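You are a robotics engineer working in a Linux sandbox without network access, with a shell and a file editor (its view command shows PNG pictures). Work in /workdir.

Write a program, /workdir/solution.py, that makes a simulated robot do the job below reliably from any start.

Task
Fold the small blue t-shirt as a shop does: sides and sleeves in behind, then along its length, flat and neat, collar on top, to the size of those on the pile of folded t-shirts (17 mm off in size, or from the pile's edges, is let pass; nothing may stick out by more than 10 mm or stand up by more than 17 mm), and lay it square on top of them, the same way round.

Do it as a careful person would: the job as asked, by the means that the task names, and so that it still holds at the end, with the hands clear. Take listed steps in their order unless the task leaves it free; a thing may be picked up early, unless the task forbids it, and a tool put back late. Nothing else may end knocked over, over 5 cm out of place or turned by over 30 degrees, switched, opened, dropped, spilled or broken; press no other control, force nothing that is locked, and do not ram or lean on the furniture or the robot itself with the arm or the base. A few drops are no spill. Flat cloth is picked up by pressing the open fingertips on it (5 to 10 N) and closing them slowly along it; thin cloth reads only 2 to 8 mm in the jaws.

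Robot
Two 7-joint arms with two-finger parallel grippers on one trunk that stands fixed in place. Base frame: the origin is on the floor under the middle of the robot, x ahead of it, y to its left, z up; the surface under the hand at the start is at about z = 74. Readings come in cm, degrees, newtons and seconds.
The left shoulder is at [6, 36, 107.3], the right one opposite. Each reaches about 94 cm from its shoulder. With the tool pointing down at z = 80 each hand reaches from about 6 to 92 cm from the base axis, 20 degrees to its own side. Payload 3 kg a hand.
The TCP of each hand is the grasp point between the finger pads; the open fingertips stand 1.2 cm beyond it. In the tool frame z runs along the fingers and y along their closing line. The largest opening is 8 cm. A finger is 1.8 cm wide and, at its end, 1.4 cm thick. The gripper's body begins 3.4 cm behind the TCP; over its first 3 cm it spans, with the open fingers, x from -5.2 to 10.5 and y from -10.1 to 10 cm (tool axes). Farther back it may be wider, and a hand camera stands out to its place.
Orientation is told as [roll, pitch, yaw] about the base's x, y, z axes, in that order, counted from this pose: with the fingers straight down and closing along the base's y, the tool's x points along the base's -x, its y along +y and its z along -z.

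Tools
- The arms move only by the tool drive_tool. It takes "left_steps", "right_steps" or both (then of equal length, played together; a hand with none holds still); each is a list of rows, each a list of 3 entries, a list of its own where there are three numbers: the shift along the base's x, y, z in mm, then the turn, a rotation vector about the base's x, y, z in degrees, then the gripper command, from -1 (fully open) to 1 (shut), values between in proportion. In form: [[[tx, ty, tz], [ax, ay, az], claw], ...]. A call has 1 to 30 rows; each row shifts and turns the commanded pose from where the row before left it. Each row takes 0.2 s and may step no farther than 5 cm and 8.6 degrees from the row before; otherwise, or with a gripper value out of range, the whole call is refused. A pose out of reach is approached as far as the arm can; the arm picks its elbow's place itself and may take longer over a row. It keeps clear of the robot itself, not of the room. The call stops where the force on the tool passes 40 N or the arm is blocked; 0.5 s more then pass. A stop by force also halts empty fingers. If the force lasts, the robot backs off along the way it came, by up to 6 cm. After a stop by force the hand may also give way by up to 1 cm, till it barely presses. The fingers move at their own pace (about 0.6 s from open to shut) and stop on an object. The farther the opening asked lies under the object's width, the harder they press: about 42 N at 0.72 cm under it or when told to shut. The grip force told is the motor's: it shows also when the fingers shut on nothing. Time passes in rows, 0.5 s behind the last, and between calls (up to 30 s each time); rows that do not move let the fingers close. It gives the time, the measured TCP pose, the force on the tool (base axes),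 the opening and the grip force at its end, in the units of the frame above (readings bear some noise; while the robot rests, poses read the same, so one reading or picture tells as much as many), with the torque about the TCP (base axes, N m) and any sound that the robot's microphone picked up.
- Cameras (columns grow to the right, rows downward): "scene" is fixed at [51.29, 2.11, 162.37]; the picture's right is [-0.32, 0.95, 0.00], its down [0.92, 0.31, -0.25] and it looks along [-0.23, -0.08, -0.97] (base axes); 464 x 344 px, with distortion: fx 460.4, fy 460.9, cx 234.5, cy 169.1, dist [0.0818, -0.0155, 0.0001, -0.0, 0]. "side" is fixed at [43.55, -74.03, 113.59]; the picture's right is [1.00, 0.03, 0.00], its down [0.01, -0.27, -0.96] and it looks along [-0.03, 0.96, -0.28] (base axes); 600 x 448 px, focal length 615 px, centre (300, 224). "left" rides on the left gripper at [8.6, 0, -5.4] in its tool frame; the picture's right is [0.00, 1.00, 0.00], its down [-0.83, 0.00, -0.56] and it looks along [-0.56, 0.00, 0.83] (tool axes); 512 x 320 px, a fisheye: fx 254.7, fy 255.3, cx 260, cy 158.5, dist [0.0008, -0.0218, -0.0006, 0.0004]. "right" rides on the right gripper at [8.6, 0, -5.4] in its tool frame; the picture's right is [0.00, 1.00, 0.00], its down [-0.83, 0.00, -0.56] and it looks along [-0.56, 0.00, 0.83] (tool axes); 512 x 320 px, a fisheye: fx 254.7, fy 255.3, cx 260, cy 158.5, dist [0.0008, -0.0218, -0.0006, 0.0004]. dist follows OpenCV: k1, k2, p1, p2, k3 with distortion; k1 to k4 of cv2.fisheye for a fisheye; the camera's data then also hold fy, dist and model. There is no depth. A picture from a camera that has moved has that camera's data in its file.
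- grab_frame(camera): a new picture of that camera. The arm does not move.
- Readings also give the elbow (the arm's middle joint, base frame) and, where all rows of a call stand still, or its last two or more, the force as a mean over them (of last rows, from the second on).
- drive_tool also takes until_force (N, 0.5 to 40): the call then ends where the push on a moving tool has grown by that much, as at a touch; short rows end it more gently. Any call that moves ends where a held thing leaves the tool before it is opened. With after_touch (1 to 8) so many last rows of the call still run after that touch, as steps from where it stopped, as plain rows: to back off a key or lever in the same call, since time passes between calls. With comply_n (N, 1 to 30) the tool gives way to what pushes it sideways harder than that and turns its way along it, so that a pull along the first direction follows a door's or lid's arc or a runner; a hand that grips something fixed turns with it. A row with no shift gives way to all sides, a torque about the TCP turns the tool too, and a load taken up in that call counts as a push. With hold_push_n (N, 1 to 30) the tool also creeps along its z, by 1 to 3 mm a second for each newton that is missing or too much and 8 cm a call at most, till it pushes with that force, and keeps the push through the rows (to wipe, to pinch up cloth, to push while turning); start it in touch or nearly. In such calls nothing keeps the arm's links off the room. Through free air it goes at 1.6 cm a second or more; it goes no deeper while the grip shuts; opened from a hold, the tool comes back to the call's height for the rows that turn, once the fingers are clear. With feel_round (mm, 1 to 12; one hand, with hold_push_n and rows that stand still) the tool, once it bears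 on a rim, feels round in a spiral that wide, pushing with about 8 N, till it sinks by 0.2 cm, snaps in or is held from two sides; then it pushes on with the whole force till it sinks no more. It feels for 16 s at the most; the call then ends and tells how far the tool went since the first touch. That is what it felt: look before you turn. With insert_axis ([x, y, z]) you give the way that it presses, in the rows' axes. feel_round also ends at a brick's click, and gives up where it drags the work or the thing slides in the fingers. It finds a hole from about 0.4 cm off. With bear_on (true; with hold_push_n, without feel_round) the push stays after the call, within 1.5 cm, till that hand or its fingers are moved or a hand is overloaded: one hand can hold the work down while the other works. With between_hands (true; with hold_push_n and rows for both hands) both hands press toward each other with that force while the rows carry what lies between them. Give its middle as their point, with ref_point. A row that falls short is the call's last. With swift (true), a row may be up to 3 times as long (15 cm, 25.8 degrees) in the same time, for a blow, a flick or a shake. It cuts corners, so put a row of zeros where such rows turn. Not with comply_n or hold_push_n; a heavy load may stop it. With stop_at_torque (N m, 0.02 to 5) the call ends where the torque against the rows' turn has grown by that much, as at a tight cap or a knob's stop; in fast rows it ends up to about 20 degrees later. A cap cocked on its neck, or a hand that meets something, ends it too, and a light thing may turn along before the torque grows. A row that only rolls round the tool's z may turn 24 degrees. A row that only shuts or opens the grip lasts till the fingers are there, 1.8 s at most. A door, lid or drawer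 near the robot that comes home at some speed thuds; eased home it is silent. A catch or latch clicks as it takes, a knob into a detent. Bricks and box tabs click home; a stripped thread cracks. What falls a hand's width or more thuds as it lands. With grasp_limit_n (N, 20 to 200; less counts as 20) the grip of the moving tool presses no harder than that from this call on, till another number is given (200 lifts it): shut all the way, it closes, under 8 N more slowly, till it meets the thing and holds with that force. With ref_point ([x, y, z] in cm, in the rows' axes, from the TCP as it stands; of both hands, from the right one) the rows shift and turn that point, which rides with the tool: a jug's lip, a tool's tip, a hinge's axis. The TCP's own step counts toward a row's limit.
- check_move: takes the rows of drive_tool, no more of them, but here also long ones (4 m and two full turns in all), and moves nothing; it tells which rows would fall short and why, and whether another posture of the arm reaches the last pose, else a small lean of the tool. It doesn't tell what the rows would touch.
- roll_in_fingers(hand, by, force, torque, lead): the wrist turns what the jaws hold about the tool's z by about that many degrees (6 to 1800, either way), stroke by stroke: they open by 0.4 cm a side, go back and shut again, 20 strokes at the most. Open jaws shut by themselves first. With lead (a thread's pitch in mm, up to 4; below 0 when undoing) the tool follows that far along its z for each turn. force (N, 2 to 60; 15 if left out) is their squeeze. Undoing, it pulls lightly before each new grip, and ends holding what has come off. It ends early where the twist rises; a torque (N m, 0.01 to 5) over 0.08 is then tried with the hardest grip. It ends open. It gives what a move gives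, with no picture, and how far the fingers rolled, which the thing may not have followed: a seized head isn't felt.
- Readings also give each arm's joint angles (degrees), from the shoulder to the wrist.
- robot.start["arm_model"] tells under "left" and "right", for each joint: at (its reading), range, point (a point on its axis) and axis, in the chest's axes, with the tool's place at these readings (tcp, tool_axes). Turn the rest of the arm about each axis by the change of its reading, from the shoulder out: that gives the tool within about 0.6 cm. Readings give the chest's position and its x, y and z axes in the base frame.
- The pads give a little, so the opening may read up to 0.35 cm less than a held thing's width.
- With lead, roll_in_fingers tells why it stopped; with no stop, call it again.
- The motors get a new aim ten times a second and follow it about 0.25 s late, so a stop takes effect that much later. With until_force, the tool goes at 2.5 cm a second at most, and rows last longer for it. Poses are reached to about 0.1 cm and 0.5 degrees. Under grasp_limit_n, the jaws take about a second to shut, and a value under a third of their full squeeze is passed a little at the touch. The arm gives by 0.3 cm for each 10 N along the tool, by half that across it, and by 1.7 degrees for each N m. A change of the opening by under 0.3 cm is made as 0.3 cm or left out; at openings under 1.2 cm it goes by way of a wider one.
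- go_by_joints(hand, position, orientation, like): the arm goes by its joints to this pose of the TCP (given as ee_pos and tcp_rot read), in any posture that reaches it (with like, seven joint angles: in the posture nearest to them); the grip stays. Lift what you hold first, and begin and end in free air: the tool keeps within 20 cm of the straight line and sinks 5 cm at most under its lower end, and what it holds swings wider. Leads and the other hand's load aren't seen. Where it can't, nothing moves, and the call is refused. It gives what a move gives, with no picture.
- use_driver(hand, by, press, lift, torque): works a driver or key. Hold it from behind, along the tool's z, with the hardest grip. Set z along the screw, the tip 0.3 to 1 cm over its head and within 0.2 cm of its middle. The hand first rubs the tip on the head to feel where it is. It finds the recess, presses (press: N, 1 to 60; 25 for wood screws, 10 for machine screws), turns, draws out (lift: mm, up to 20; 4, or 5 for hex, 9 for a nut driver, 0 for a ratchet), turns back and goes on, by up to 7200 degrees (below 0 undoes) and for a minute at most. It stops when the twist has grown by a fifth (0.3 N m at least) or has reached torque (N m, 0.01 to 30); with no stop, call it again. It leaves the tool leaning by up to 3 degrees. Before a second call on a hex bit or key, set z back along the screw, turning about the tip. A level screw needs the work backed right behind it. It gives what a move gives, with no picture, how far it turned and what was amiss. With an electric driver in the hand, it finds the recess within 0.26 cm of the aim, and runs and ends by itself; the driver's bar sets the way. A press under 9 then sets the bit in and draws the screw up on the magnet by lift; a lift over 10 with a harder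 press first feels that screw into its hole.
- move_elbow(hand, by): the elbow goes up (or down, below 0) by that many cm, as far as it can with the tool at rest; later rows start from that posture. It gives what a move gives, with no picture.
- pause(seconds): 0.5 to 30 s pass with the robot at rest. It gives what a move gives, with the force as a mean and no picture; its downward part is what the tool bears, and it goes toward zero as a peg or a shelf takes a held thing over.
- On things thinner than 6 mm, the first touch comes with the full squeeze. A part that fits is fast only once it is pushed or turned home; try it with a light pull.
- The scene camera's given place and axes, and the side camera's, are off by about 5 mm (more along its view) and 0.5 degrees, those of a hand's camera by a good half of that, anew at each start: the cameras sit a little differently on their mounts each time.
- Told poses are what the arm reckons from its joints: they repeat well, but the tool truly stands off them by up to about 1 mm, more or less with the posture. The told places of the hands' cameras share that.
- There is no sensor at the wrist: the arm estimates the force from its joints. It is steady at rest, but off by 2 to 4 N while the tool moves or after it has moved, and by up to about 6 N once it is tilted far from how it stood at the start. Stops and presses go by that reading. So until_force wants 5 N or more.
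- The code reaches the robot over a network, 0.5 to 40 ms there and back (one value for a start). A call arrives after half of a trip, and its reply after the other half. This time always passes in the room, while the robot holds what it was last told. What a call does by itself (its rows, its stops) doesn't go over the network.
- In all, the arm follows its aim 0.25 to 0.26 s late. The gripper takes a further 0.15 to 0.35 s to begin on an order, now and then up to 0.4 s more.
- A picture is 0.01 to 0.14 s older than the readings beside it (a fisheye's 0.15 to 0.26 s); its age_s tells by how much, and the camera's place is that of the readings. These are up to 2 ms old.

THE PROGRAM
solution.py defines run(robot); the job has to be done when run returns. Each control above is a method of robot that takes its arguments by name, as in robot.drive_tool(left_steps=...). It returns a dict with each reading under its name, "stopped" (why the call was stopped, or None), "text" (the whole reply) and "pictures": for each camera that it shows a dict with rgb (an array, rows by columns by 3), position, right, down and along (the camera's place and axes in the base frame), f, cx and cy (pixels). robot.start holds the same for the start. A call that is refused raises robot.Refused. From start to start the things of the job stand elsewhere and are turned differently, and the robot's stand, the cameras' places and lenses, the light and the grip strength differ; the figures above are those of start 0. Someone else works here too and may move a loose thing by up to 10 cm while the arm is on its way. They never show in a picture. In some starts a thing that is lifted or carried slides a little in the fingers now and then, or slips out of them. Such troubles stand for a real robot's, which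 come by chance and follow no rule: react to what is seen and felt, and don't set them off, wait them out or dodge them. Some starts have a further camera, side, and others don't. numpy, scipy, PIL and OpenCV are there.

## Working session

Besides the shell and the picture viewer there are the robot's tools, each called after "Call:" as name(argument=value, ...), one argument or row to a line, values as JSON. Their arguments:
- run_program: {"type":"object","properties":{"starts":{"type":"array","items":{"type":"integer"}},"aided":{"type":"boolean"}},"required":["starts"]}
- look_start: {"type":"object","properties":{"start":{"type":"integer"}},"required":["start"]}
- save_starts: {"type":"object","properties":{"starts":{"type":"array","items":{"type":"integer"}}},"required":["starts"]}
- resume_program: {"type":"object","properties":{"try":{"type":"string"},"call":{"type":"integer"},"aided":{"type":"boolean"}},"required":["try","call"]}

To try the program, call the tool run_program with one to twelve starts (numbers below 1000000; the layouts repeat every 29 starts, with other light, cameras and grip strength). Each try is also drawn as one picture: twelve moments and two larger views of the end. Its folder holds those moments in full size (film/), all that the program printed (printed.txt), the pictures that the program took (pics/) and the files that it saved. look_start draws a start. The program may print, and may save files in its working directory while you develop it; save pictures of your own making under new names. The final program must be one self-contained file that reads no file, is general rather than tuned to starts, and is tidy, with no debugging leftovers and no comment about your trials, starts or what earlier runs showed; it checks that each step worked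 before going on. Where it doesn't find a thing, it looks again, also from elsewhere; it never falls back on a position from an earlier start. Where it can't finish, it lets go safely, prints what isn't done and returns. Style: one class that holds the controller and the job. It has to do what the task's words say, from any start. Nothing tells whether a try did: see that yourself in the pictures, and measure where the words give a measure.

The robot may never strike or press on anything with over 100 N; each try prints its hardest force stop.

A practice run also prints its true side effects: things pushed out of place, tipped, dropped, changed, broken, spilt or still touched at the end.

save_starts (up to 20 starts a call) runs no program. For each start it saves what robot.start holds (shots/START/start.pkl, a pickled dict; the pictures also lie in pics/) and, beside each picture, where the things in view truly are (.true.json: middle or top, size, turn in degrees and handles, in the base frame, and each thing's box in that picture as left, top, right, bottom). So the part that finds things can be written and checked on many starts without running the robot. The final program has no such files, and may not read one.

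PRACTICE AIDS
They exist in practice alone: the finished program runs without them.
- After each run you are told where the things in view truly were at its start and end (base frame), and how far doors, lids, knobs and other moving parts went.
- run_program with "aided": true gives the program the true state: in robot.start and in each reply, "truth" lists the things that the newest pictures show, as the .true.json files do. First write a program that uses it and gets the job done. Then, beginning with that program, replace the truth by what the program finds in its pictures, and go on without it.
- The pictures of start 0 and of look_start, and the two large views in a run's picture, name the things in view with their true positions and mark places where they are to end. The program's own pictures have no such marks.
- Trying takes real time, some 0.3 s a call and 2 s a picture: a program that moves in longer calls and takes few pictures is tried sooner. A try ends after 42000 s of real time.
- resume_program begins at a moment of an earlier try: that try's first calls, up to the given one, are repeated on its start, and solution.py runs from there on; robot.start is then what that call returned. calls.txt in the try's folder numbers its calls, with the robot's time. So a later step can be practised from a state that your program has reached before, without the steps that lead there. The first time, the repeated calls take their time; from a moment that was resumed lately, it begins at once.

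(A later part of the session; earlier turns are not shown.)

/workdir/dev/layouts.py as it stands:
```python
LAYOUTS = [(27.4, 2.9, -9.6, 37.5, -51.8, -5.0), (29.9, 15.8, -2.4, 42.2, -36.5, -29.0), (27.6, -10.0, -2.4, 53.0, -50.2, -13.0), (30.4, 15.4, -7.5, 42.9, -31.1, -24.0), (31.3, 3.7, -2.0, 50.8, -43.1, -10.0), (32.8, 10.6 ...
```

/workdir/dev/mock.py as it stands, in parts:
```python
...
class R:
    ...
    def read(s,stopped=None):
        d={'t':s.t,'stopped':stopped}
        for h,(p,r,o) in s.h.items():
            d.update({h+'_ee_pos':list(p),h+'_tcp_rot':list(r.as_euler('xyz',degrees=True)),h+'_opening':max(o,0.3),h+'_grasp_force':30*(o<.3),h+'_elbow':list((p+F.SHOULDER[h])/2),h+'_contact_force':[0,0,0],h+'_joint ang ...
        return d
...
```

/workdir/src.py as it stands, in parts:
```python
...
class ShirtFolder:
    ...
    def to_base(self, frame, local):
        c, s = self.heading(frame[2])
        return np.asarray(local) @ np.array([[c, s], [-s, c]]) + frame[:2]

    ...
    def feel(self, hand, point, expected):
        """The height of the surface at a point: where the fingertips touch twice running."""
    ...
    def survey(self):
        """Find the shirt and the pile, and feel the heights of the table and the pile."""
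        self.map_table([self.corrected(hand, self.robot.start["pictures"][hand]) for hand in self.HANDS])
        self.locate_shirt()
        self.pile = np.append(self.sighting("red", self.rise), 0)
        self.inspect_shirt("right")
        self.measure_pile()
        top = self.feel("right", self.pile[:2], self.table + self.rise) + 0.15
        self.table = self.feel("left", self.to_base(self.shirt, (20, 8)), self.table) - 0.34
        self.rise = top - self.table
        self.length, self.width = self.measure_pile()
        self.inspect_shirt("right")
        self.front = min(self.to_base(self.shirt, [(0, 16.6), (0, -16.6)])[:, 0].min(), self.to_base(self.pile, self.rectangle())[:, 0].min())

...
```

```bash
cd /workdir; for s in 349 351 354 356 357 358 359 360 361; do echo $s $(grep -h 'Tblue' runs/037_start$s/log.txt | tail -1 | sed 's/.*top/top/' | cut -c1-120); done; for r in 029 035; do echo $r $(grep -h '^feel left' runs/${r}_*/log.txt | cut -d' ' -f3); done; grep -n "self.table = \|top = " dev/src_v8.py dev/src_v6.py; grep -v '^  ' runs/037_start352/log.txt | cut -c1-160 | sed -n 18,60p; ls runs/037_start352/*.png | tr '\n' ' '
```

```text
349 top 81.7 [[45.4, -49.4, 78.8], [54.9, -33.2, 79.7], [36.9, -23.8, 79.3], [28.6, -38.8, 78.9]]
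351 top 81.5 [[48.5, -42.0, 80.1], [54.1, -26.6, 79.5], [35.2, -18.5, 79.6], [29.1, -34.9, 79.9]]
354 top 81.5 [[48.9, -45.3, 79.3], [67.5, -37.7, 78.9], [57.0, -20.6, 78.2], [40.6, -30.4, 79.3]]
356 top 81.5 [[48.8, -50.7, 79.2], [68.3, -41.2, 79.0], [58.7, -25.4, 78.4], [41.1, -35.3, 80.9]]
357 top 81.8 [[53.3, -50.4, 79.7], [54.2, -32.2, 79.7], [34.3, -31.6, 79.1], [32.7, -48.1, 79.6]]
358 top 81.8 [[28.7, -50.6, 79.6], [48.9, -50.4, 78.2], [48.9, -32.1, 80.2], [28.4, -33.4, 80.5]]
359 top 81.3 [[54.9, -52.4, 79.5], [60.9, -35.4, 79.1], [41.9, -28.2, 80.4], [35.5, -44.4, 80.7]]
360 top 81.2 [[41.2, -47.9, 79.8], [61.6, -43.0, 80.0], [57.8, -26.1, 80.2], [37.4, -29.6, 80.5]]
361 top 81.4 [[29.5, -40.0, 78.7], [49.9, -36.8, 79.2], [47.2, -18.8, 80.6], [27.0, -22.1, 78.7]]
029 74.27 74.26 74.27 74.25 74.27 74.25 74.25 74.27 74.25 74.27 74.26 74.29
035 74.25 74.26 74.25 74.23 74.25 74.24 74.29 74.27 74.27 74.28 74.27 74.27
dev/src_v8.py:74:        self.table = 74.0
dev/src_v8.py:649:        top = self.feel("right", self.pile[:2], self.table + self.rise) + 0.5
dev/src_v8.py:650:        self.table = self.feel("left", self.to_base(self.shirt, (20, 8)), self.table) - 0.27
dev/src_v6.py:72:        self.table = 74.0
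dev/src_v6.py:639:        top = self.feel("right", self.pile[:2], self.table + self.rise) + 0.5
dev/src_v6.py:640:        self.table = self.feel("left", self.to_base(self.shirt, (20, 8)), self.table) - 0.27
fit 1 [31.03  3.3  -2.08] 0.91 stray 0.33
pinch [(0.3, 8.7), (0.35, 8.2)]
fold_side left None
fit 2 [30.86  4.3  -2.3 ] 1.0 stray 0.41
side_is_in left True
better_place None
fit 2 [30.62  4.44 -2.67] 0.91 stray 0.73
square_up [30.6   3.92 -1.55] [17.47 19.3 ]
pinch [(0.42, 40.2), (0.42, 40.3)]
SLIP length right
fold_length RAISED Mishap('the cloth slipped out')
fit 2 [33.39  5.27 -3.4 ] 0.9 stray 0.24
length_is_folded False
better_place None
fit 2 [33.33  5.3  -3.57] 0.81 stray 0.59
square_up [33.32  5.04 -2.83] [17.92 18.97]
pinch [(0.5, 40.5), (0.17, 1.6)]
pinch [(0.0, 30.8)]
pinch [(0.0, 1.4)]
pinch [(0.0, 30.3)]
fold_length RAISED Mishap('the cloth cannot be pinched')
fit 2 [34.21  4.91 -2.59] 0.88 stray 0.51
length_is_folded False
better_place None
fit 2 [34.29  5.07 -2.84] 0.77 stray 1.33
square_up [34.31  5.48 -3.88] [17.74 19.58]
pinch [(0.0, 31.2), (0.0, 30.9)]
fit 2 [34.22  4.83 -2.06] 0.78 stray 1.37
square_up [34.23  5.37 -3.51] [17.68 19.81]
pinch [(0.05, 0.3), (0.0, 30.6)]
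fit 2 [34.22  4.92 -2.1 ] 0.78 stray 1.47
square_up [34.24  5.4  -3.41] [17.67 19.75]
pinch [(0.15, 0.5), (0.0, 30.7)]
fit 2 [34.22  4.94 -2.15] 0.79 stray 1.36
square_up [34.24  5.48 -3.56] [17.71 19.81]
pinch [(0.0, 31.2), (0.0, 29.6)]
fold_length RAISED Mishap('the cloth cannot be pinched')
fit 2 [34.26  4.76 -2.09] 0.87 stray 0.55
length_is_folded False
better_place None
fit 2 [34.19  5.33 -2.73] 0.78 stray 1.43
square_up [34.2   5.45 -3.41] [17.8  19.57]
pinch [(0.05, 1.0), (0.0, 30.9)]
runs/037_start352/00look_left.png runs/037_start352/00look_right.png runs/037_start352/00look_scene.png runs/037_start352/00look_side.png runs/037_start352/01look_left.png runs/037_start352/01look_right.png runs/037_start352/01look_scene.png runs/037_start352/01look_side.png runs/037_start352/02look_left.png runs/037_start352/02look_right.png runs/037_start352/03look_right.png runs/037_start352/04look_right.png runs/037_start352/05look_left.png runs/037_start352/05look_right.png runs/037_start352/06look_left.png runs/037_start352/06look_right.png runs/037_start352/07look_left.png runs/037_start352/07look_right.png runs/037_start352/08look_left.png runs/037_start352/08look_right.png runs/037_start352/09look_left.png runs/037_start352/09look_right.png runs/037_start352/10look_left.png runs/037_start352/10look_right.png runs/037_start352/11look_left.png runs/037_start352/11look_right.png runs/037_start352/12look_left.png runs/037_start352/12look_right.png runs/037_start352/13look_left.png runs/037_start352/13look_right.png runs/037_start352/14look_left.png runs/037_start352/14look_right.png runs/037_start352/15look_left.png runs/037_start352/15look_right.png runs/037_start352/16look_left.png runs/037_start352/16look_right.png runs/037_start352/17look_left.png runs/037_start352/17look_right.png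 runs/037_start352/18look_left.png runs/037_start352/18look_right.png runs/037_start352/19look_left.png runs/037_start352/19look_right.png runs/037_start352/20look_left.png runs/037_start352/20look_right.png runs/037_start352/21look_left.png runs/037_start352/21look_right.png runs/037_start352/22look_left.png runs/037_start352/22look_right.png runs/037_start352/23look_left.png runs/037_start352/23look_right.png runs/037_start352/24end_scene.png runs/037_start352/24end_side.png runs/037_start352/film.png 
```

```bash
cd /workdir && grep -v '^  ' runs/037_start350/log.txt | cut -c1-160 | tail -22; ls runs/037_start350/*.png | tr '\n' ' '; cat dev/mont.py
```

```text
feel right 78.06
feel left 74.33
square_up [ 52.53 -50.04 -11.36] [16.97 18.47]
square_up [ 52.53 -50.04 -11.36] [16.97 18.47]
measure_folded red [ 52.57 -50.05 -11.36] [21.89 17.92]
fit 0 [ 27.61 -10.26  -2.04] 0.97 stray 0.52
better_place None
fit 0 [ 27.64 -10.39  -1.59] 0.91 stray 0.99
pinch [(0.32, 13.4), (0.22, 42.6)]
fold_side right None
fit 1 [ 27.36 -10.26  -3.16] 0.96 stray 0.4
side_is_in right True
fit 1 [ 27.61 -10.15  -3.36] 0.9 stray 0.3
pinch [(0.28, 8.7), (0.36, 7.3)]
SLIP side1 left
fold_side RAISED Mishap('the cloth slipped out')
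fit 2 [26.51 -6.96 -6.58] 0.6 stray 6.06
fit 1 [26.4  -7.3  -6.12] 0.67 stray 0.66
fit 1 [26.45 -7.98 -5.5 ] 0.66 stray 0.35
fit 1 [26.48 -7.9  -5.66] 0.66 stray 0.42
fit 1 [26.46 -7.88 -5.9 ] 0.66 stray 0.47
side_is_in RAISED Trouble('the shirt does not lie in the expected shape')
runs/037_start350/00look_left.png runs/037_start350/00look_right.png runs/037_start350/00look_scene.png runs/037_start350/00look_side.png runs/037_start350/01look_left.png runs/037_start350/01look_right.png runs/037_start350/01look_scene.png runs/037_start350/01look_side.png runs/037_start350/02look_left.png runs/037_start350/02look_right.png runs/037_start350/03look_right.png runs/037_start350/04look_right.png runs/037_start350/05look_left.png runs/037_start350/05look_right.png runs/037_start350/06look_left.png runs/037_start350/06look_right.png runs/037_start350/07look_left.png runs/037_start350/07look_right.png runs/037_start350/08look_left.png runs/037_start350/08look_right.png runs/037_start350/09look_left.png runs/037_start350/09look_right.png runs/037_start350/10look_left.png runs/037_start350/10look_right.png runs/037_start350/11look_left.png runs/037_start350/11look_right.png runs/037_start350/11look_scene.png runs/037_start350/11look_side.png runs/037_start350/12look_left.png runs/037_start350/12look_right.png runs/037_start350/13look_left.png runs/037_start350/13look_right.png runs/037_start350/13look_scene.png runs/037_start350/13look_side.png runs/037_start350/14look_left.png runs/037_start350/14look_right.png runs/037_start350/15look_left.png runs/037_start350/15look_right.png runs/037_start350/15look_scene.png runs/037_start350/15look_side.png runs/037_start350/16look_left.png runs/037_start350/16look_right.png runs/037_start350/17look_left.png runs/037_start350/17look_right.png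 runs/037_start350/17look_scene.png runs/037_start350/17look_side.png runs/037_start350/18end_scene.png runs/037_start350/18end_side.png runs/037_start350/film.png import sys,glob,os
from PIL import Image, ImageDraw
def mont(files,out='/tmp/m.png',cols=3,w=600):
    ims=[Image.open(f).convert('RGB') for f in files]
    ims=[im.resize((w,int(im.height*w/im.width)),Image.LANCZOS) for im in ims]
    rows=[ims[i:i+cols] for i in range(0,len(ims),cols)]
    W=Image.new('RGB',(cols*w,sum(max(i.height for i in r) for r in rows))); y=0;k=0
    for r in rows:
        for j,im in enumerate(r):
            ImageDraw.Draw(im).text((3,3),os.path.basename(files[k]),fill='yellow');k+=1
            W.paste(im,(j*w,y))
        y+=max(i.height for i in r)
    W.save(out)
if __name__=='__main__':
    mont(sys.argv[3:],cols=int(sys.argv[1]),w=int(sys.argv[2]))
```

```bash
cd /workdir && rm -f /tmp/m.png; python dev/mont.py 3 520 runs/037_start352/1{1,2,4}look_right.png runs/037_start352/24end_scene.png runs/037_start350/11look_scene.png runs/037_start350/12look_left.png runs/037_start353/*end_scene.png runs/037_start353/*end_side.png runs/037_start352/24end_side.png
```

```text
(no output)
```

View /tmp/m.png

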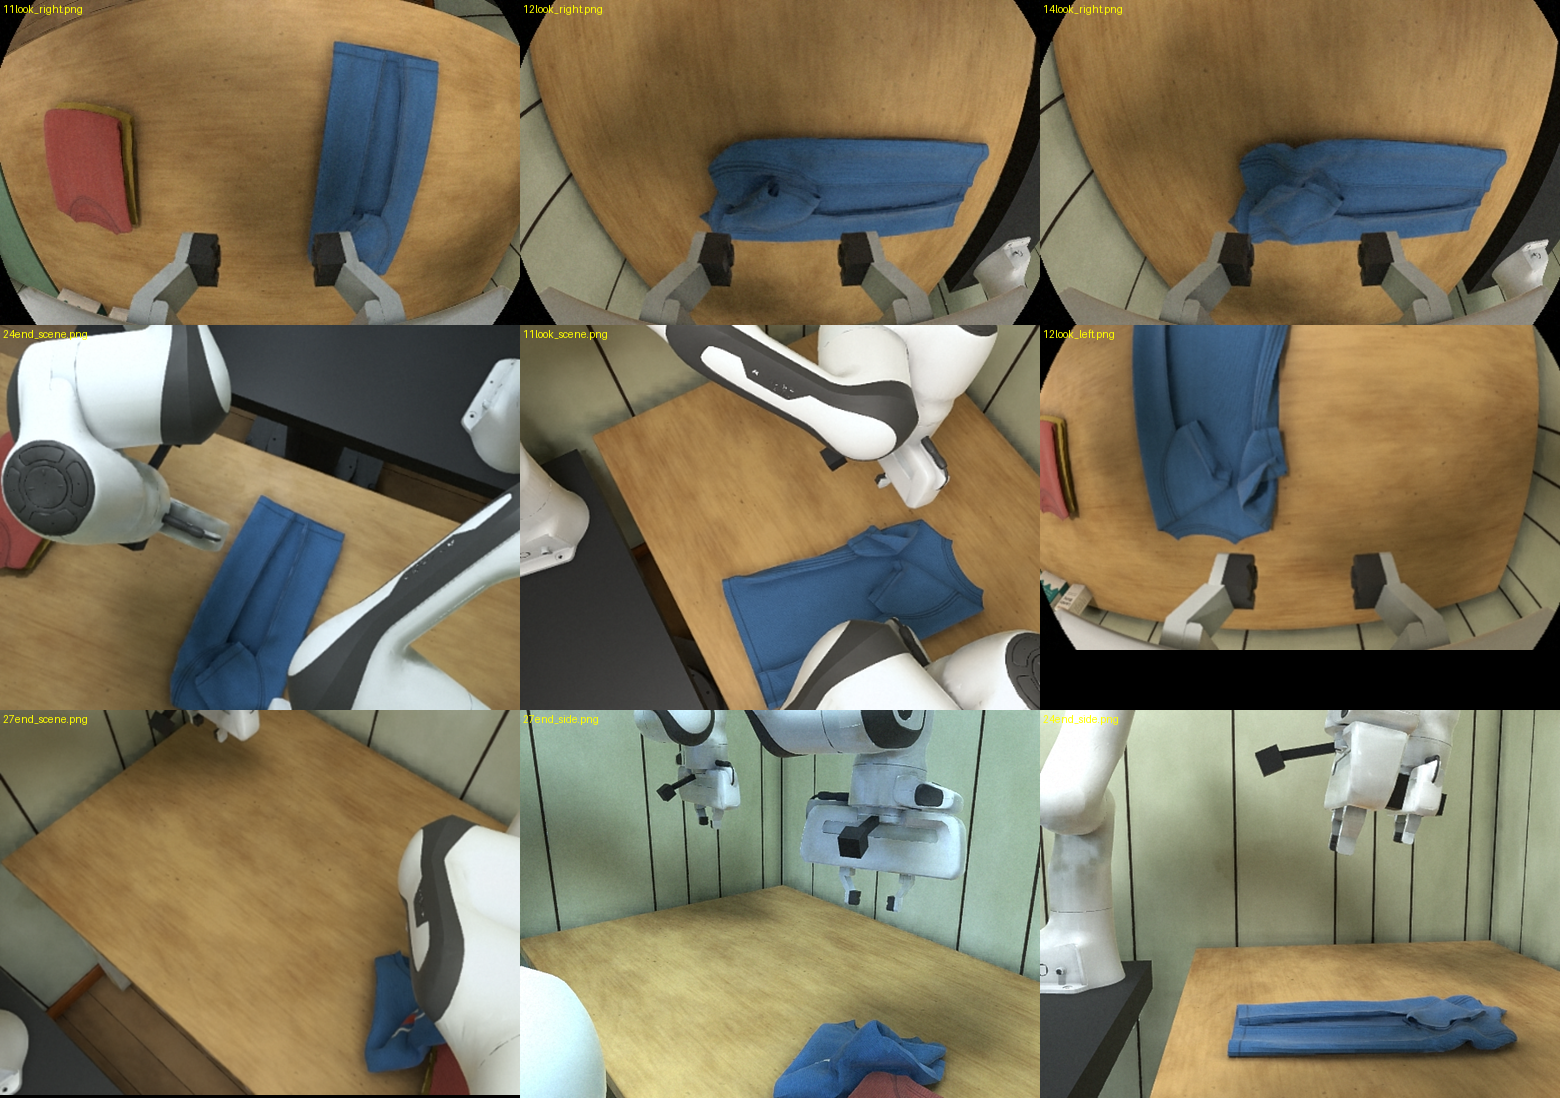

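```bash
cd /workdir && python - <<'E'
s=open('src.py').read()
a='''self.table + self.rise) + 0.15
        self.table = self.feel("left", self.to_base(self.shirt, (20, 8)), self.table) - 0.34'''
b='''self.table + self.rise) + 0.22
        self.table = self.feel("left", self.to_base(self.shirt, (20, 8)), self.table) - 0.3'''
assert s.count(a)==1
open('src.py','w').write(s.replace(a,b))
E
cp src.py solution.py && cp src.py dev/src_v10.py && python -c "import solution" && python dev/mock.py 3 | tail -3
```

```text
    tail [14.5 -1.8] -0.7
The shirt lies on the pile, folded to 22.6 by 18.9 cm; the pile measures 22.9 by 18.9 cm.
3 t=133 cpu 5 far 66.1pinch 69.0letgo2 near 23.9letgo2 20.4letgo1 gap 5.3 letgo2 ARMS
```

Call:
run_program(
  starts=[407,409,410,411,412,414,415,416,417,418,419,420],
)

```text
start 407: the program ran to its end; ended at 179 s after 101 calls; force stops 0; side effects: none; picture: runs/038_start407/film.png
truly, at the start (base frame, cm): small blue t-shirt middle [53.0, 14.8, 74.2], its own corners (two of the hem, then the upper outer ends) [[29.2, -0.9, 74.2], [30.6, 32.4, 74.2], [65.6, 39.5, 74.3], [63.4, -11.0, 74.3]], the middle of its top edge [73.3, 13.9, 74.2], 100% lying open; folded red t-shirt middle [42.2, -36.5, 77.1], turned -119.0 degrees; folded yellow t-shirt middle [42.0, -35.7, 75.0], turned -121.0 degrees
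truly, at the end (base frame, cm): small blue t-shirt middle [40.5, -35.6, 79.3], its own corners (two of the hem, then the upper outer ends) [[49.0, -36.4, 79.0], [46.8, -40.6, 79.0], [46.4, -33.3, 79.3], [41.2, -42.0, 79.7]], the middle of its top edge [51.3, -40.4, 78.3], 29% lying open; folded red t-shirt middle [42.2, -36.5, 77.1], turned -119.0 degrees; folded yellow t-shirt middle [42.0, -35.7, 75.0], turned -121.0 degrees
The shirt lies on the pile, folded to 22.8 by 19.4 cm; the pile measures 23.1 by 19.1 cm.

start 409: the program ran to its end; ended at 166 s after 95 calls; force stops 0; side effects: none; picture: runs/038_start409/film.png
truly, at the start (base frame, cm): small blue t-shirt middle [53.3, 12.4, 74.2], its own corners (two of the hem, then the upper outer ends) [[28.2, -1.1, 74.2], [32.5, 31.9, 74.2], [68.0, 35.9, 74.3], [61.2, -14.1, 74.2]], the middle of its top edge [73.4, 9.7, 74.2], 100% lying open; folded red t-shirt middle [42.9, -31.1, 77.1], turned -114.0 degrees; folded yellow t-shirt middle [42.7, -30.2, 75.0], turned -117.0 degrees
truly, at the end (base frame, cm): small blue t-shirt middle [41.3, -30.5, 79.4], its own corners (two of the hem, then the upper outer ends) [[50.0, -32.8, 79.6], [48.4, -35.3, 79.1], [44.1, -30.9, 78.6], [41.4, -36.8, 79.7]], the middle of its top edge [51.8, -34.8, 78.3], 28% lying open; folded red t-shirt middle [42.9, -31.1, 77.1], turned -114.0 degrees; folded yellow t-shirt middle [42.7, -30.2, 75.0], turned -117.0 degrees
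The shirt lies on the pile, folded to 22.0 by 18.1 cm; the pile measures 22.7 by 18.8 cm.

start 410: the program ran to its end; ended at 167 s after 94 calls; force stops 0; side effects: none; picture: runs/038_start410/film.png
truly, at the start (base frame, cm): small blue t-shirt middle [54.4, 3.0, 74.2], its own corners (two of the hem, then the upper outer ends) [[30.7, -12.9, 74.2], [31.9, 20.4, 74.2], [66.8, 27.8, 74.3], [65.0, -22.7, 74.3]], the middle of its top edge [74.7, 2.2, 74.2], 100% lying open; folded red t-shirt middle [50.8, -43.1, 77.1], turned -100.0 degrees; folded yellow t-shirt middle [50.6, -43.2, 75.0], turned -103.0 degrees
truly, at the end (base frame, cm): small blue t-shirt middle [49.7, -43.1, 79.3], its own corners (two of the hem, then the upper outer ends) [[57.8, -43.2, 79.6], [57.2, -46.4, 79.1], [54.9, -39.2, 79.2], [52.0, -48.6, 79.5]], the middle of its top edge [61.2, -45.3, 78.3], 28% lying open; folded red t-shirt middle [50.8, -43.1, 77.1], turned -100.0 degrees; folded yellow t-shirt middle [50.6, -43.2, 75.0], turned -103.0 degrees
The shirt lies on the pile, folded to 22.6 by 18.5 cm; the pile measures 22.9 by 19.0 cm.

start 411: the program ran to its end; ended at 168 s after 100 calls; force stops 0; side effects: none; picture: runs/038_start411/film.png
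truly, at the start (base frame, cm): small blue t-shirt middle [55.9, 11.6, 74.2], its own corners (two of the hem, then the upper outer ends) [[33.5, -6.1, 74.2], [32.0, 27.2, 74.2], [66.3, 37.3, 74.3], [68.5, -13.1, 74.3]], the middle of its top edge [76.2, 12.5, 74.2], 100% lying open; folded red t-shirt middle [51.0, -31.2, 77.1], turned -72.0 degrees; folded yellow t-shirt middle [50.8, -30.6, 75.0], turned -74.0 degrees
truly, at the end (base frame, cm): small blue t-shirt middle [49.9, -30.9, 79.3], its own corners (two of the hem, then the upper outer ends) [[57.2, -27.0, 79.4], [58.3, -29.1, 79.2], [52.0, -25.2, 79.2], [54.9, -35.2, 79.9]], the middle of its top edge [60.4, -27.2, 78.3], 28% lying open; folded red t-shirt middle [51.0, -31.2, 77.1], turned -72.0 degrees; folded yellow t-shirt middle [50.8, -30.6, 75.0], turned -74.0 degrees
The shirt lies on the pile, folded to 22.1 by 18.6 cm; the pile measures 22.9 by 19.0 cm.

start 412: the program ran to its end; ended at 195 s after 116 calls; force stops 1, the hardest at 49 N; side effects: none; picture: runs/038_start412/film.png
truly, at the start (base frame, cm): small blue t-shirt middle [52.9, 6.8, 74.2], its own corners (two of the hem, then the upper outer ends) [[26.4, -3.6, 74.2], [34.5, 28.7, 74.2], [70.2, 28.5, 74.3], [57.8, -20.4, 74.3]], the middle of its top edge [72.6, 1.9, 74.2], 100% lying open; folded red t-shirt middle [53.9, -33.3, 77.1], turned -62.0 degrees; folded yellow t-shirt middle [53.6, -33.5, 75.0], turned -65.0 degrees
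truly, at the end (base frame, cm): small blue t-shirt middle [53.1, -33.8, 79.2], its own corners (two of the hem, then the upper outer ends) [[58.8, -27.4, 79.0], [61.4, -31.7, 79.1], [54.8, -27.5, 79.2], [58.5, -35.8, 79.5]], the middle of its top edge [64.0, -29.0, 78.3], 30% lying open; folded red t-shirt middle [54.0, -33.3, 77.1], turned -62.0 degrees; folded yellow t-shirt middle [53.6, -33.5, 75.0], turned -65.0 degrees
Looking again: stopped in row 5 (left hand): the force on the tool passed its limit at 49 N (the readings are from after the stop); the commanded pose is now the measured one
The shirt lies on the pile, folded to 23.4 by 19.8 cm; the pile measures 23.5 by 19.5 cm.

start 414: the program ran to its end; ended at 159 s after 98 calls; force stops 0; side effects: none; picture: runs/038_start414/film.png
truly, at the start (base frame, cm): small blue t-shirt middle [57.5, -2.0, 74.2], its own corners (two of the hem, then the upper outer ends) [[33.9, -18.0, 74.2], [34.9, 15.3, 74.2], [69.7, 22.8, 74.3], [68.2, -27.6, 74.3]], the middle of its top edge [77.8, -2.6, 74.2], 100% lying open; folded red t-shirt middle [54.1, -39.0, 77.1], turned -64.0 degrees; folded yellow t-shirt middle [53.8, -39.0, 75.0], turned -67.0 degrees
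truly, at the end (base frame, cm): small blue t-shirt middle [53.0, -39.2, 79.3], its own corners (two of the hem, then the upper outer ends) [[59.3, -33.5, 79.4], [60.9, -37.1, 79.1], [55.0, -33.1, 79.3], [58.4, -42.0, 79.5]], the middle of its top edge [63.6, -34.1, 78.3], 29% lying open; folded red t-shirt middle [54.1, -39.0, 77.1], turned -64.0 degrees; folded yellow t-shirt middle [53.8, -39.0, 75.0], turned -67.0 degrees
The shirt lies on the pile, folded to 22.8 by 18.8 cm; the pile measures 23.0 by 19.2 cm.

start 415: the program ran to its end; ended at 156 s after 97 calls; force stops 0; side effects: none; picture: runs/038_start415/film.png
truly, at the start (base frame, cm): small blue t-shirt middle [48.6, -5.7, 74.2], its own corners (two of the hem, then the upper outer ends) [[27.7, -25.1, 74.2], [23.6, 7.9, 74.2], [56.9, 20.7, 74.3], [63.1, -29.4, 74.3]], the middle of its top edge [68.7, -3.2, 74.2], 100% lying open; folded red t-shirt middle [44.1, -41.2, 77.1], turned -95.0 degrees; folded yellow t-shirt middle [43.9, -41.3, 75.0], turned -97.0 degrees
truly, at the end (base frame, cm): small blue t-shirt middle [42.5, -41.4, 79.3], its own corners (two of the hem, then the upper outer ends) [[50.7, -40.9, 79.4], [50.7, -44.1, 79.1], [45.6, -35.7, 79.0], [45.4, -47.1, 79.4]], the middle of its top edge [54.0, -42.2, 78.3], 27% lying open; folded red t-shirt middle [44.1, -41.2, 77.1], turned -95.0 degrees; folded yellow t-shirt middle [43.9, -41.3, 75.0], turned -97.0 degrees
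The shirt lies on the pile, folded to 22.4 by 18.1 cm; the pile measures 22.9 by 19.0 cm.

start 416: the program ran to its end; ended at 168 s after 98 calls; force stops 0; side effects: none; picture: runs/038_start416/film.png
truly, at the start (base frame, cm): small blue t-shirt middle [52.2, 9.3, 74.2], its own corners (two of the hem, then the upper outer ends) [[29.6, -8.1, 74.2], [28.6, 25.2, 74.2], [62.9, 34.9, 74.3], [64.5, -15.6, 74.3]], the middle of its top edge [72.5, 9.9, 74.2], 100% lying open; folded red t-shirt middle [40.0, -41.6, 77.1], turned -91.0 degrees; folded yellow t-shirt middle [39.8, -41.5, 75.0], turned -94.0 degrees
truly, at the end (base frame, cm): small blue t-shirt middle [39.0, -41.8, 79.4], its own corners (two of the hem, then the upper outer ends) [[47.5, -40.6, 79.5], [47.2, -44.0, 79.5], [44.2, -36.7, 79.2], [42.7, -47.2, 79.9]], the middle of its top edge [49.8, -41.9, 78.3], 26% lying open; folded red t-shirt middle [40.0, -41.7, 77.1], turned -91.0 degrees; folded yellow t-shirt middle [39.8, -41.5, 75.0], turned -94.0 degrees
The shirt lies on the pile, folded to 21.8 by 18.1 cm; the pile measures 22.7 by 18.9 cm.

start 417: the program ran to its end; ended at 165 s after 96 calls; force stops 0; side effects: none; picture: runs/038_start417/film.png
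truly, at the start (base frame, cm): small blue t-shirt middle [52.1, 11.2, 74.2], its own corners (two of the hem, then the upper outer ends) [[25.2, 1.6, 74.2], [34.4, 33.6, 74.2], [70.1, 32.3, 74.3], [56.2, -16.2, 74.3]], the middle of its top edge [71.6, 5.6, 74.2], 100% lying open; folded red t-shirt middle [49.8, -40.1, 77.1], turned -111.0 degrees; folded yellow t-shirt middle [49.6, -39.4, 75.0], turned -114.0 degrees
truly, at the end (base frame, cm): small blue t-shirt middle [48.7, -39.3, 79.3], its own corners (two of the hem, then the upper outer ends) [[57.7, -40.1, 79.2], [56.4, -43.6, 79.1], [54.1, -36.2, 79.3], [50.1, -45.6, 79.6]], the middle of its top edge [59.3, -42.7, 78.3], 27% lying open; folded red t-shirt middle [49.8, -40.1, 77.1], turned -111.0 degrees; folded yellow t-shirt middle [49.6, -39.4, 75.0], turned -114.0 degrees
The shirt lies on the pile, folded to 21.8 by 18.3 cm; the pile measures 22.6 by 18.7 cm.

start 418: the program ran to its end; ended at 164 s after 97 calls; force stops 0; side effects: none; picture: runs/038_start418/film.png
truly, at the start (base frame, cm): small blue t-shirt middle [48.5, 12.7, 74.2], its own corners (two of the hem, then the upper outer ends) [[29.3, -8.4, 74.2], [22.4, 24.1, 74.2], [54.5, 39.8, 74.3], [65.0, -9.6, 74.3]], the middle of its top edge [68.3, 17.0, 74.2], 100% lying open; folded red t-shirt middle [50.0, -36.8, 77.1], turned -79.0 degrees; folded yellow t-shirt middle [50.0, -35.9, 75.0], turned -82.0 degrees
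truly, at the end (base frame, cm): small blue t-shirt middle [49.1, -36.7, 79.3], its own corners (two of the hem, then the upper outer ends) [[56.6, -33.4, 79.1], [56.9, -37.9, 79.0], [52.7, -30.9, 79.1], [53.8, -40.6, 79.5]], the middle of its top edge [60.5, -33.7, 78.3], 29% lying open; folded red t-shirt middle [50.0, -36.8, 77.1], turned -79.0 degrees; folded yellow t-shirt middle [50.0, -35.9, 75.0], turned -82.0 degrees
The shirt lies on the pile, folded to 23.1 by 19.0 cm; the pile measures 23.1 by 19.2 cm.

start 419: the program ran to its end; ended at 177 s after 100 calls; force stops 0; side effects: none; picture: runs/038_start419/film.png
truly, at the start (base frame, cm): small blue t-shirt middle [50.2, 17.1, 74.2], its own corners (two of the hem, then the upper outer ends) [[25.0, 3.8, 74.2], [29.6, 36.8, 74.2], [65.0, 40.5, 74.3], [58.1, -9.5, 74.3]], the middle of its top edge [70.3, 14.3, 74.2], 100% lying open; folded red t-shirt middle [38.6, -29.9, 77.1], turned -79.0 degrees; folded yellow t-shirt middle [38.5, -29.0, 75.0], turned -82.0 degrees
truly, at the end (base frame, cm): small blue t-shirt middle [36.6, -29.7, 79.4], its own corners (two of the hem, then the upper outer ends) [[44.2, -26.0, 79.7], [44.6, -28.2, 79.4], [39.3, -22.8, 79.2], [41.9, -34.6, 79.4]], the middle of its top edge [47.5, -26.6, 78.3], 27% lying open; folded red t-shirt middle [38.6, -29.9, 77.1], turned -79.0 degrees; folded yellow t-shirt middle [38.5, -29.0, 75.0], turned -82.0 degrees
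The shirt lies on the pile, folded to 21.9 by 17.4 cm; the pile measures 22.6 by 18.8 cm.

start 420: the program ran to its end; ended at 161 s after 97 calls; force stops 0; side effects: none; picture: runs/038_start420/film.png
truly, at the start (base frame, cm): small blue t-shirt middle [55.8, -5.6, 74.2], its own corners (two of the hem, then the upper outer ends) [[32.2, -21.7, 74.2], [33.1, 11.6, 74.2], [67.9, 19.3, 74.3], [66.7, -31.1, 74.3]], the middle of its top edge [76.1, -6.1, 74.2], 100% lying open; folded red t-shirt middle [46.3, -40.3, 77.1], turned -101.0 degrees; folded yellow t-shirt middle [46.1, -40.3, 75.0], turned -103.0 degrees
truly, at the end (base frame, cm): small blue t-shirt middle [45.5, -40.2, 79.3], its own corners (two of the hem, then the upper outer ends) [[54.8, -39.2, 79.2], [53.7, -43.9, 79.1], [50.0, -38.1, 79.0], [47.4, -45.9, 79.6]], the middle of its top edge [56.5, -42.4, 78.3], 29% lying open; folded red t-shirt middle [46.3, -40.3, 77.1], turned -101.0 degrees; folded yellow t-shirt middle [46.1, -40.3, 75.0], turned -103.0 degrees
The shirt lies on the pile, folded to 22.5 by 19.7 cm; the pile measures 23.3 by 19.3 cm.
```

```bash
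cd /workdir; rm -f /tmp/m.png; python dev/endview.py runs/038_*
```

```text
(no output)
```

View /tmp/m.png

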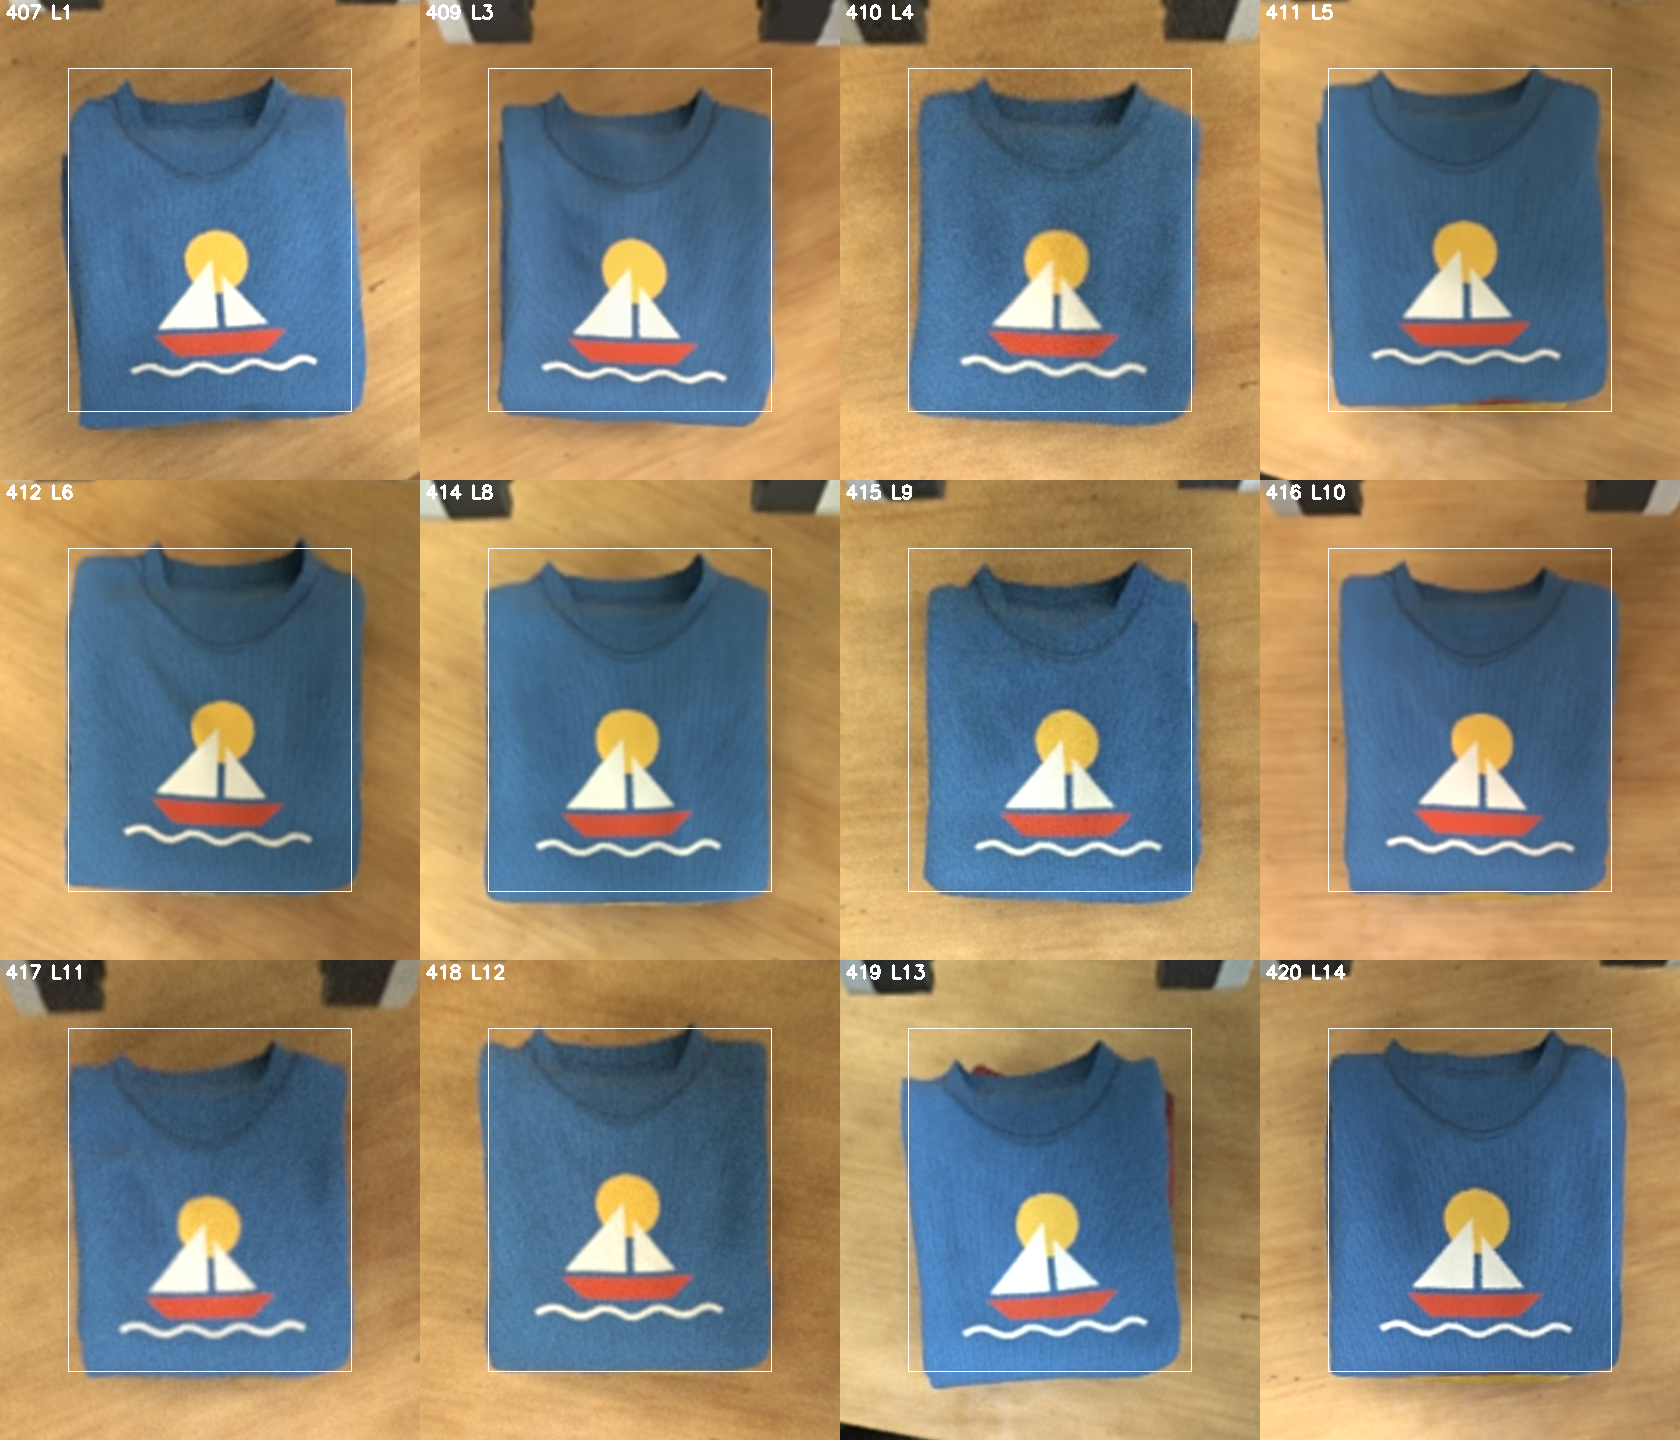

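```bash
cd /workdir && cat dev/ends.py; head -30 dev/ends.txt; grep -n -A1 't=40.6\|t=43.0\|t=46.0\|t=69.6\|t=6[4-8]\.' runs/037_start354/log.txt | cut -c1-330; ls runs/038_start412 runs/038_start412/pics | head -70 | tr '\n' ' '; sed -n 20,36p runs/038_start412/calls.txt | cut -c1-300
```

```text
import numpy as np
exec(open('/workdir/dev/layouts.py').read())
np.set_printoptions(precision=1,suppress=True,linewidth=220,floatmode='fixed',sign='+')
def R(a): a=np.radians(a); return np.array([[np.cos(a),-np.sin(a)],[np.sin(a),np.cos(a)]])
out=[]
for r in np.loadtxt('/workdir/dev/ends.txt'):
    P=np.array(LAYOUTS[int(r[0])%29][3:]); q=(r[1:].reshape(4,2)-P[:2])@R(P[2])
    g=P[:2]+R(P[2])@(-8,-7); out.append((np.linalg.norm(g-(6,-36)),int(r[0]),P,q))
for d,n,P,q in sorted(out,key=lambda o:o[0]): print(n,'d %.0f'%d,P,'com',q[0],'neck',q[1],'hem',q[2],q[3],'hemmid %+.1f'%q[2:,1].mean())
Q=np.array([o[3] for o in out]); print(Q.mean(0).ravel(),Q.std(0).ravel())
291 40.7 -36.3 50.4 -42.1 49.3 -38.8 46.9 -42.3
293 41.6 -30.6 51.6 -34.8 50.6 -32.3 47.8 -37.3
294 50.3 -43.0 61.7 -45.6 58.7 -42.2 57.8 -47.7
295 50.0 -31.4 60.2 -26.6 57.4 -25.7 58.6 -31.5
296 53.6 -33.7 64.0 -29.2 60.0 -28.0 62.4 -31.7
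299 42.9 -41.2 53.9 -42.0 51.9 -40.1 50.8 -43.7
300 38.7 -41.4 49.9 -41.1 47.7 -40.1 47.3 -44.0
301 49.0 -40.2 59.7 -44.3 57.1 -41.8 55.1 -46.6
304 45.6 -40.2 56.1 -42.5 55.4 -39.9 54.1 -43.3
305 43.8 -49.5 53.4 -44.3 51.1 -43.6 52.2 -46.6
307 45.5 -49.8 55.8 -53.8 54.8 -51.3 52.5 -54.7
310 37.2 -42.9 48.3 -44.1 46.0 -40.3 45.7 -45.2
312 47.6 -40.6 58.7 -37.4 55.5 -36.1 56.7 -40.8
313 52.2 -48.1 62.6 -45.0 60.7 -44.7 60.4 -47.9
316 56.6 -43.1 67.9 -43.0 65.4 -41.7 65.1 -45.9
318 44.8 -36.8 55.6 -37.7 53.6 -35.1 53.3 -38.8
319 36.6 -50.9 48.5 -51.2 45.0 -48.4 44.8 -54.9
321 52.7 -50.0 63.8 -52.6 61.3 -51.0 59.5 -54.7
326 58.6 -34.6 68.9 -40.6 67.1 -36.0 63.7 -40.3
337 58.8 -39.4 70.1 -42.5 66.8 -39.4 65.4 -44.6
338 60.8 -37.9 71.5 -35.5 69.7 -35.6 69.2 -39.4
344 50.4 -50.2 61.9 -48.5 58.6 -47.2 58.2 -51.0
346 61.1 -34.2 72.4 -33.3 69.4 -31.6 69.4 -37.1
66:  t=40.6  |l [28.19, 1.4, 85.05] err[-0.15  0.04 -0.08] F[0.3, 0.3, 1.9] o3.09 g0 |r [56.96, -15.29, 85.03] err[-0.09  0.12 -0.1 ] F[-2.0, 0.7, -2.0] o3.39 g0
67-    J [13.21, 28.11, 138.17] [21.8, 5.2, 34.3, 152.7, -11.1, 25.6, 51.9] [23.9, -30.2, 133.99] [15.1, 20.5, 6.5, 128.2, 0.9, 30.3, 25.0]
--
72:  t=43.0  |l [28.25, 1.62, 75.33] err[-0.17 -0.02  0.3 ] F[-1.8, 4.1, 12.7] o3.06 g0 |r [57.17, -15.38, 75.35] err[-0.04  0.11  0.32] F[-4.8, -2.6, 7.0] o3.39 g0
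73-    J [21.4, 22.71, 132.81] [34.7, 24.3, 15.4, 147.6, -39.9, 13.5, 73.3] [29.4, -28.41, 128.81] [16.5, 34.3, 4.7, 124.9, -0.5, 19.8, 25.6]
74:  t=46.0 stopped in row 5 (left hand): the force on the tool passed its limit at 48 N (the readings are from after the stop); the commanded pose is now the measured one |l [28.73, 3.03, 75.45] err[0. 0. 0.] F[-0.3, -1.1, 2.3] o0.36 g7 |r [57.49, -13.72, 75.46] err[0. 0. 0.] F[0.5, 0.3, 0.7] o0.27 g7
75-    J [21.4, 23.28, 133.19] [33.4, 23.3, 14.8, 149.2, -40.2, 12.8, 72.4] [29.51, -27.81, 128.49] [17.7, 35.0, 5.0, 123.6, -0.3, 19.6, 26.8]
--
108:  t=69.6  |l [28.94, 3.04, 75.38] err[-0.03 -0.17  0.35] F[0.2, -0.4, 4.8] o0.36 g29 |r [57.52, -14.07, 75.41] err[ 0.2  -0.21  0.38] F[-2.2, -2.3, 8.7] o0.24 g10
109-    J [22.49, 24.2, 132.9] [28.3, 24.3, 18.6, 148.3, -46.2, 14.0, 75.6] [29.58, -28.09, 128.4] [16.5, 35.1, 5.7, 123.5, -1.5, 20.0, 28.0]
runs/038_start412: calls.txt film film.png pics printed.txt solution.py  runs/038_start412/pics: 000_left.json 000_left.png 000_right.json 000_right.png 000_scene.json 000_scene.png 000_side.json 000_side.png 001_scene.json 001_scene.png 002_right.json 002_right.png 003_left.json 003_left.png 004_side.json 004_side.png 005_scene.json 005_scene.png 006_right.json 006_right.png 007_left.json 007_left.png 008_side.json 008_side.png 010_left.json 010_left.png 011_right.json 011_right.png 013_right.json 013_right.png 026_right.json 026_right.png 029_left.json 029_left.png 030_right.json 030_right.png 035_left.json 035_left.png 036_right.json 036_right.png 039_left.json 039_left.png 040_right.json 040_right.png 050_left.json 050_left.png 051_right.json 051_right.png 054_left.json 054_left.png 055_right.json 055_right.png 057_left.json 057_left.png 058_right.json 058_right.png 071_left.json 071_left.png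 072_right.json 072_right.png 074_left.json 20 21.8 s drive_tool
21 22.7 s drive_tool
22 24.5 s drive_tool
23 24.5 s grab_frame
24 27.7 s drive_tool
25 27.7 s grab_frame
26 27.7 s grab_frame
27 31.1 s drive_tool
28 34.8 s drive_tool
29 37.9 s drive_tool
30 38.0 s grab_frame
31 38.0 s grab_frame
32 41.3 s drive_tool
33 41.3 s grab_frame
34 41.3 s grab_frame
35 43.6 s drive_tool
36 47.1 s drive_tool
```

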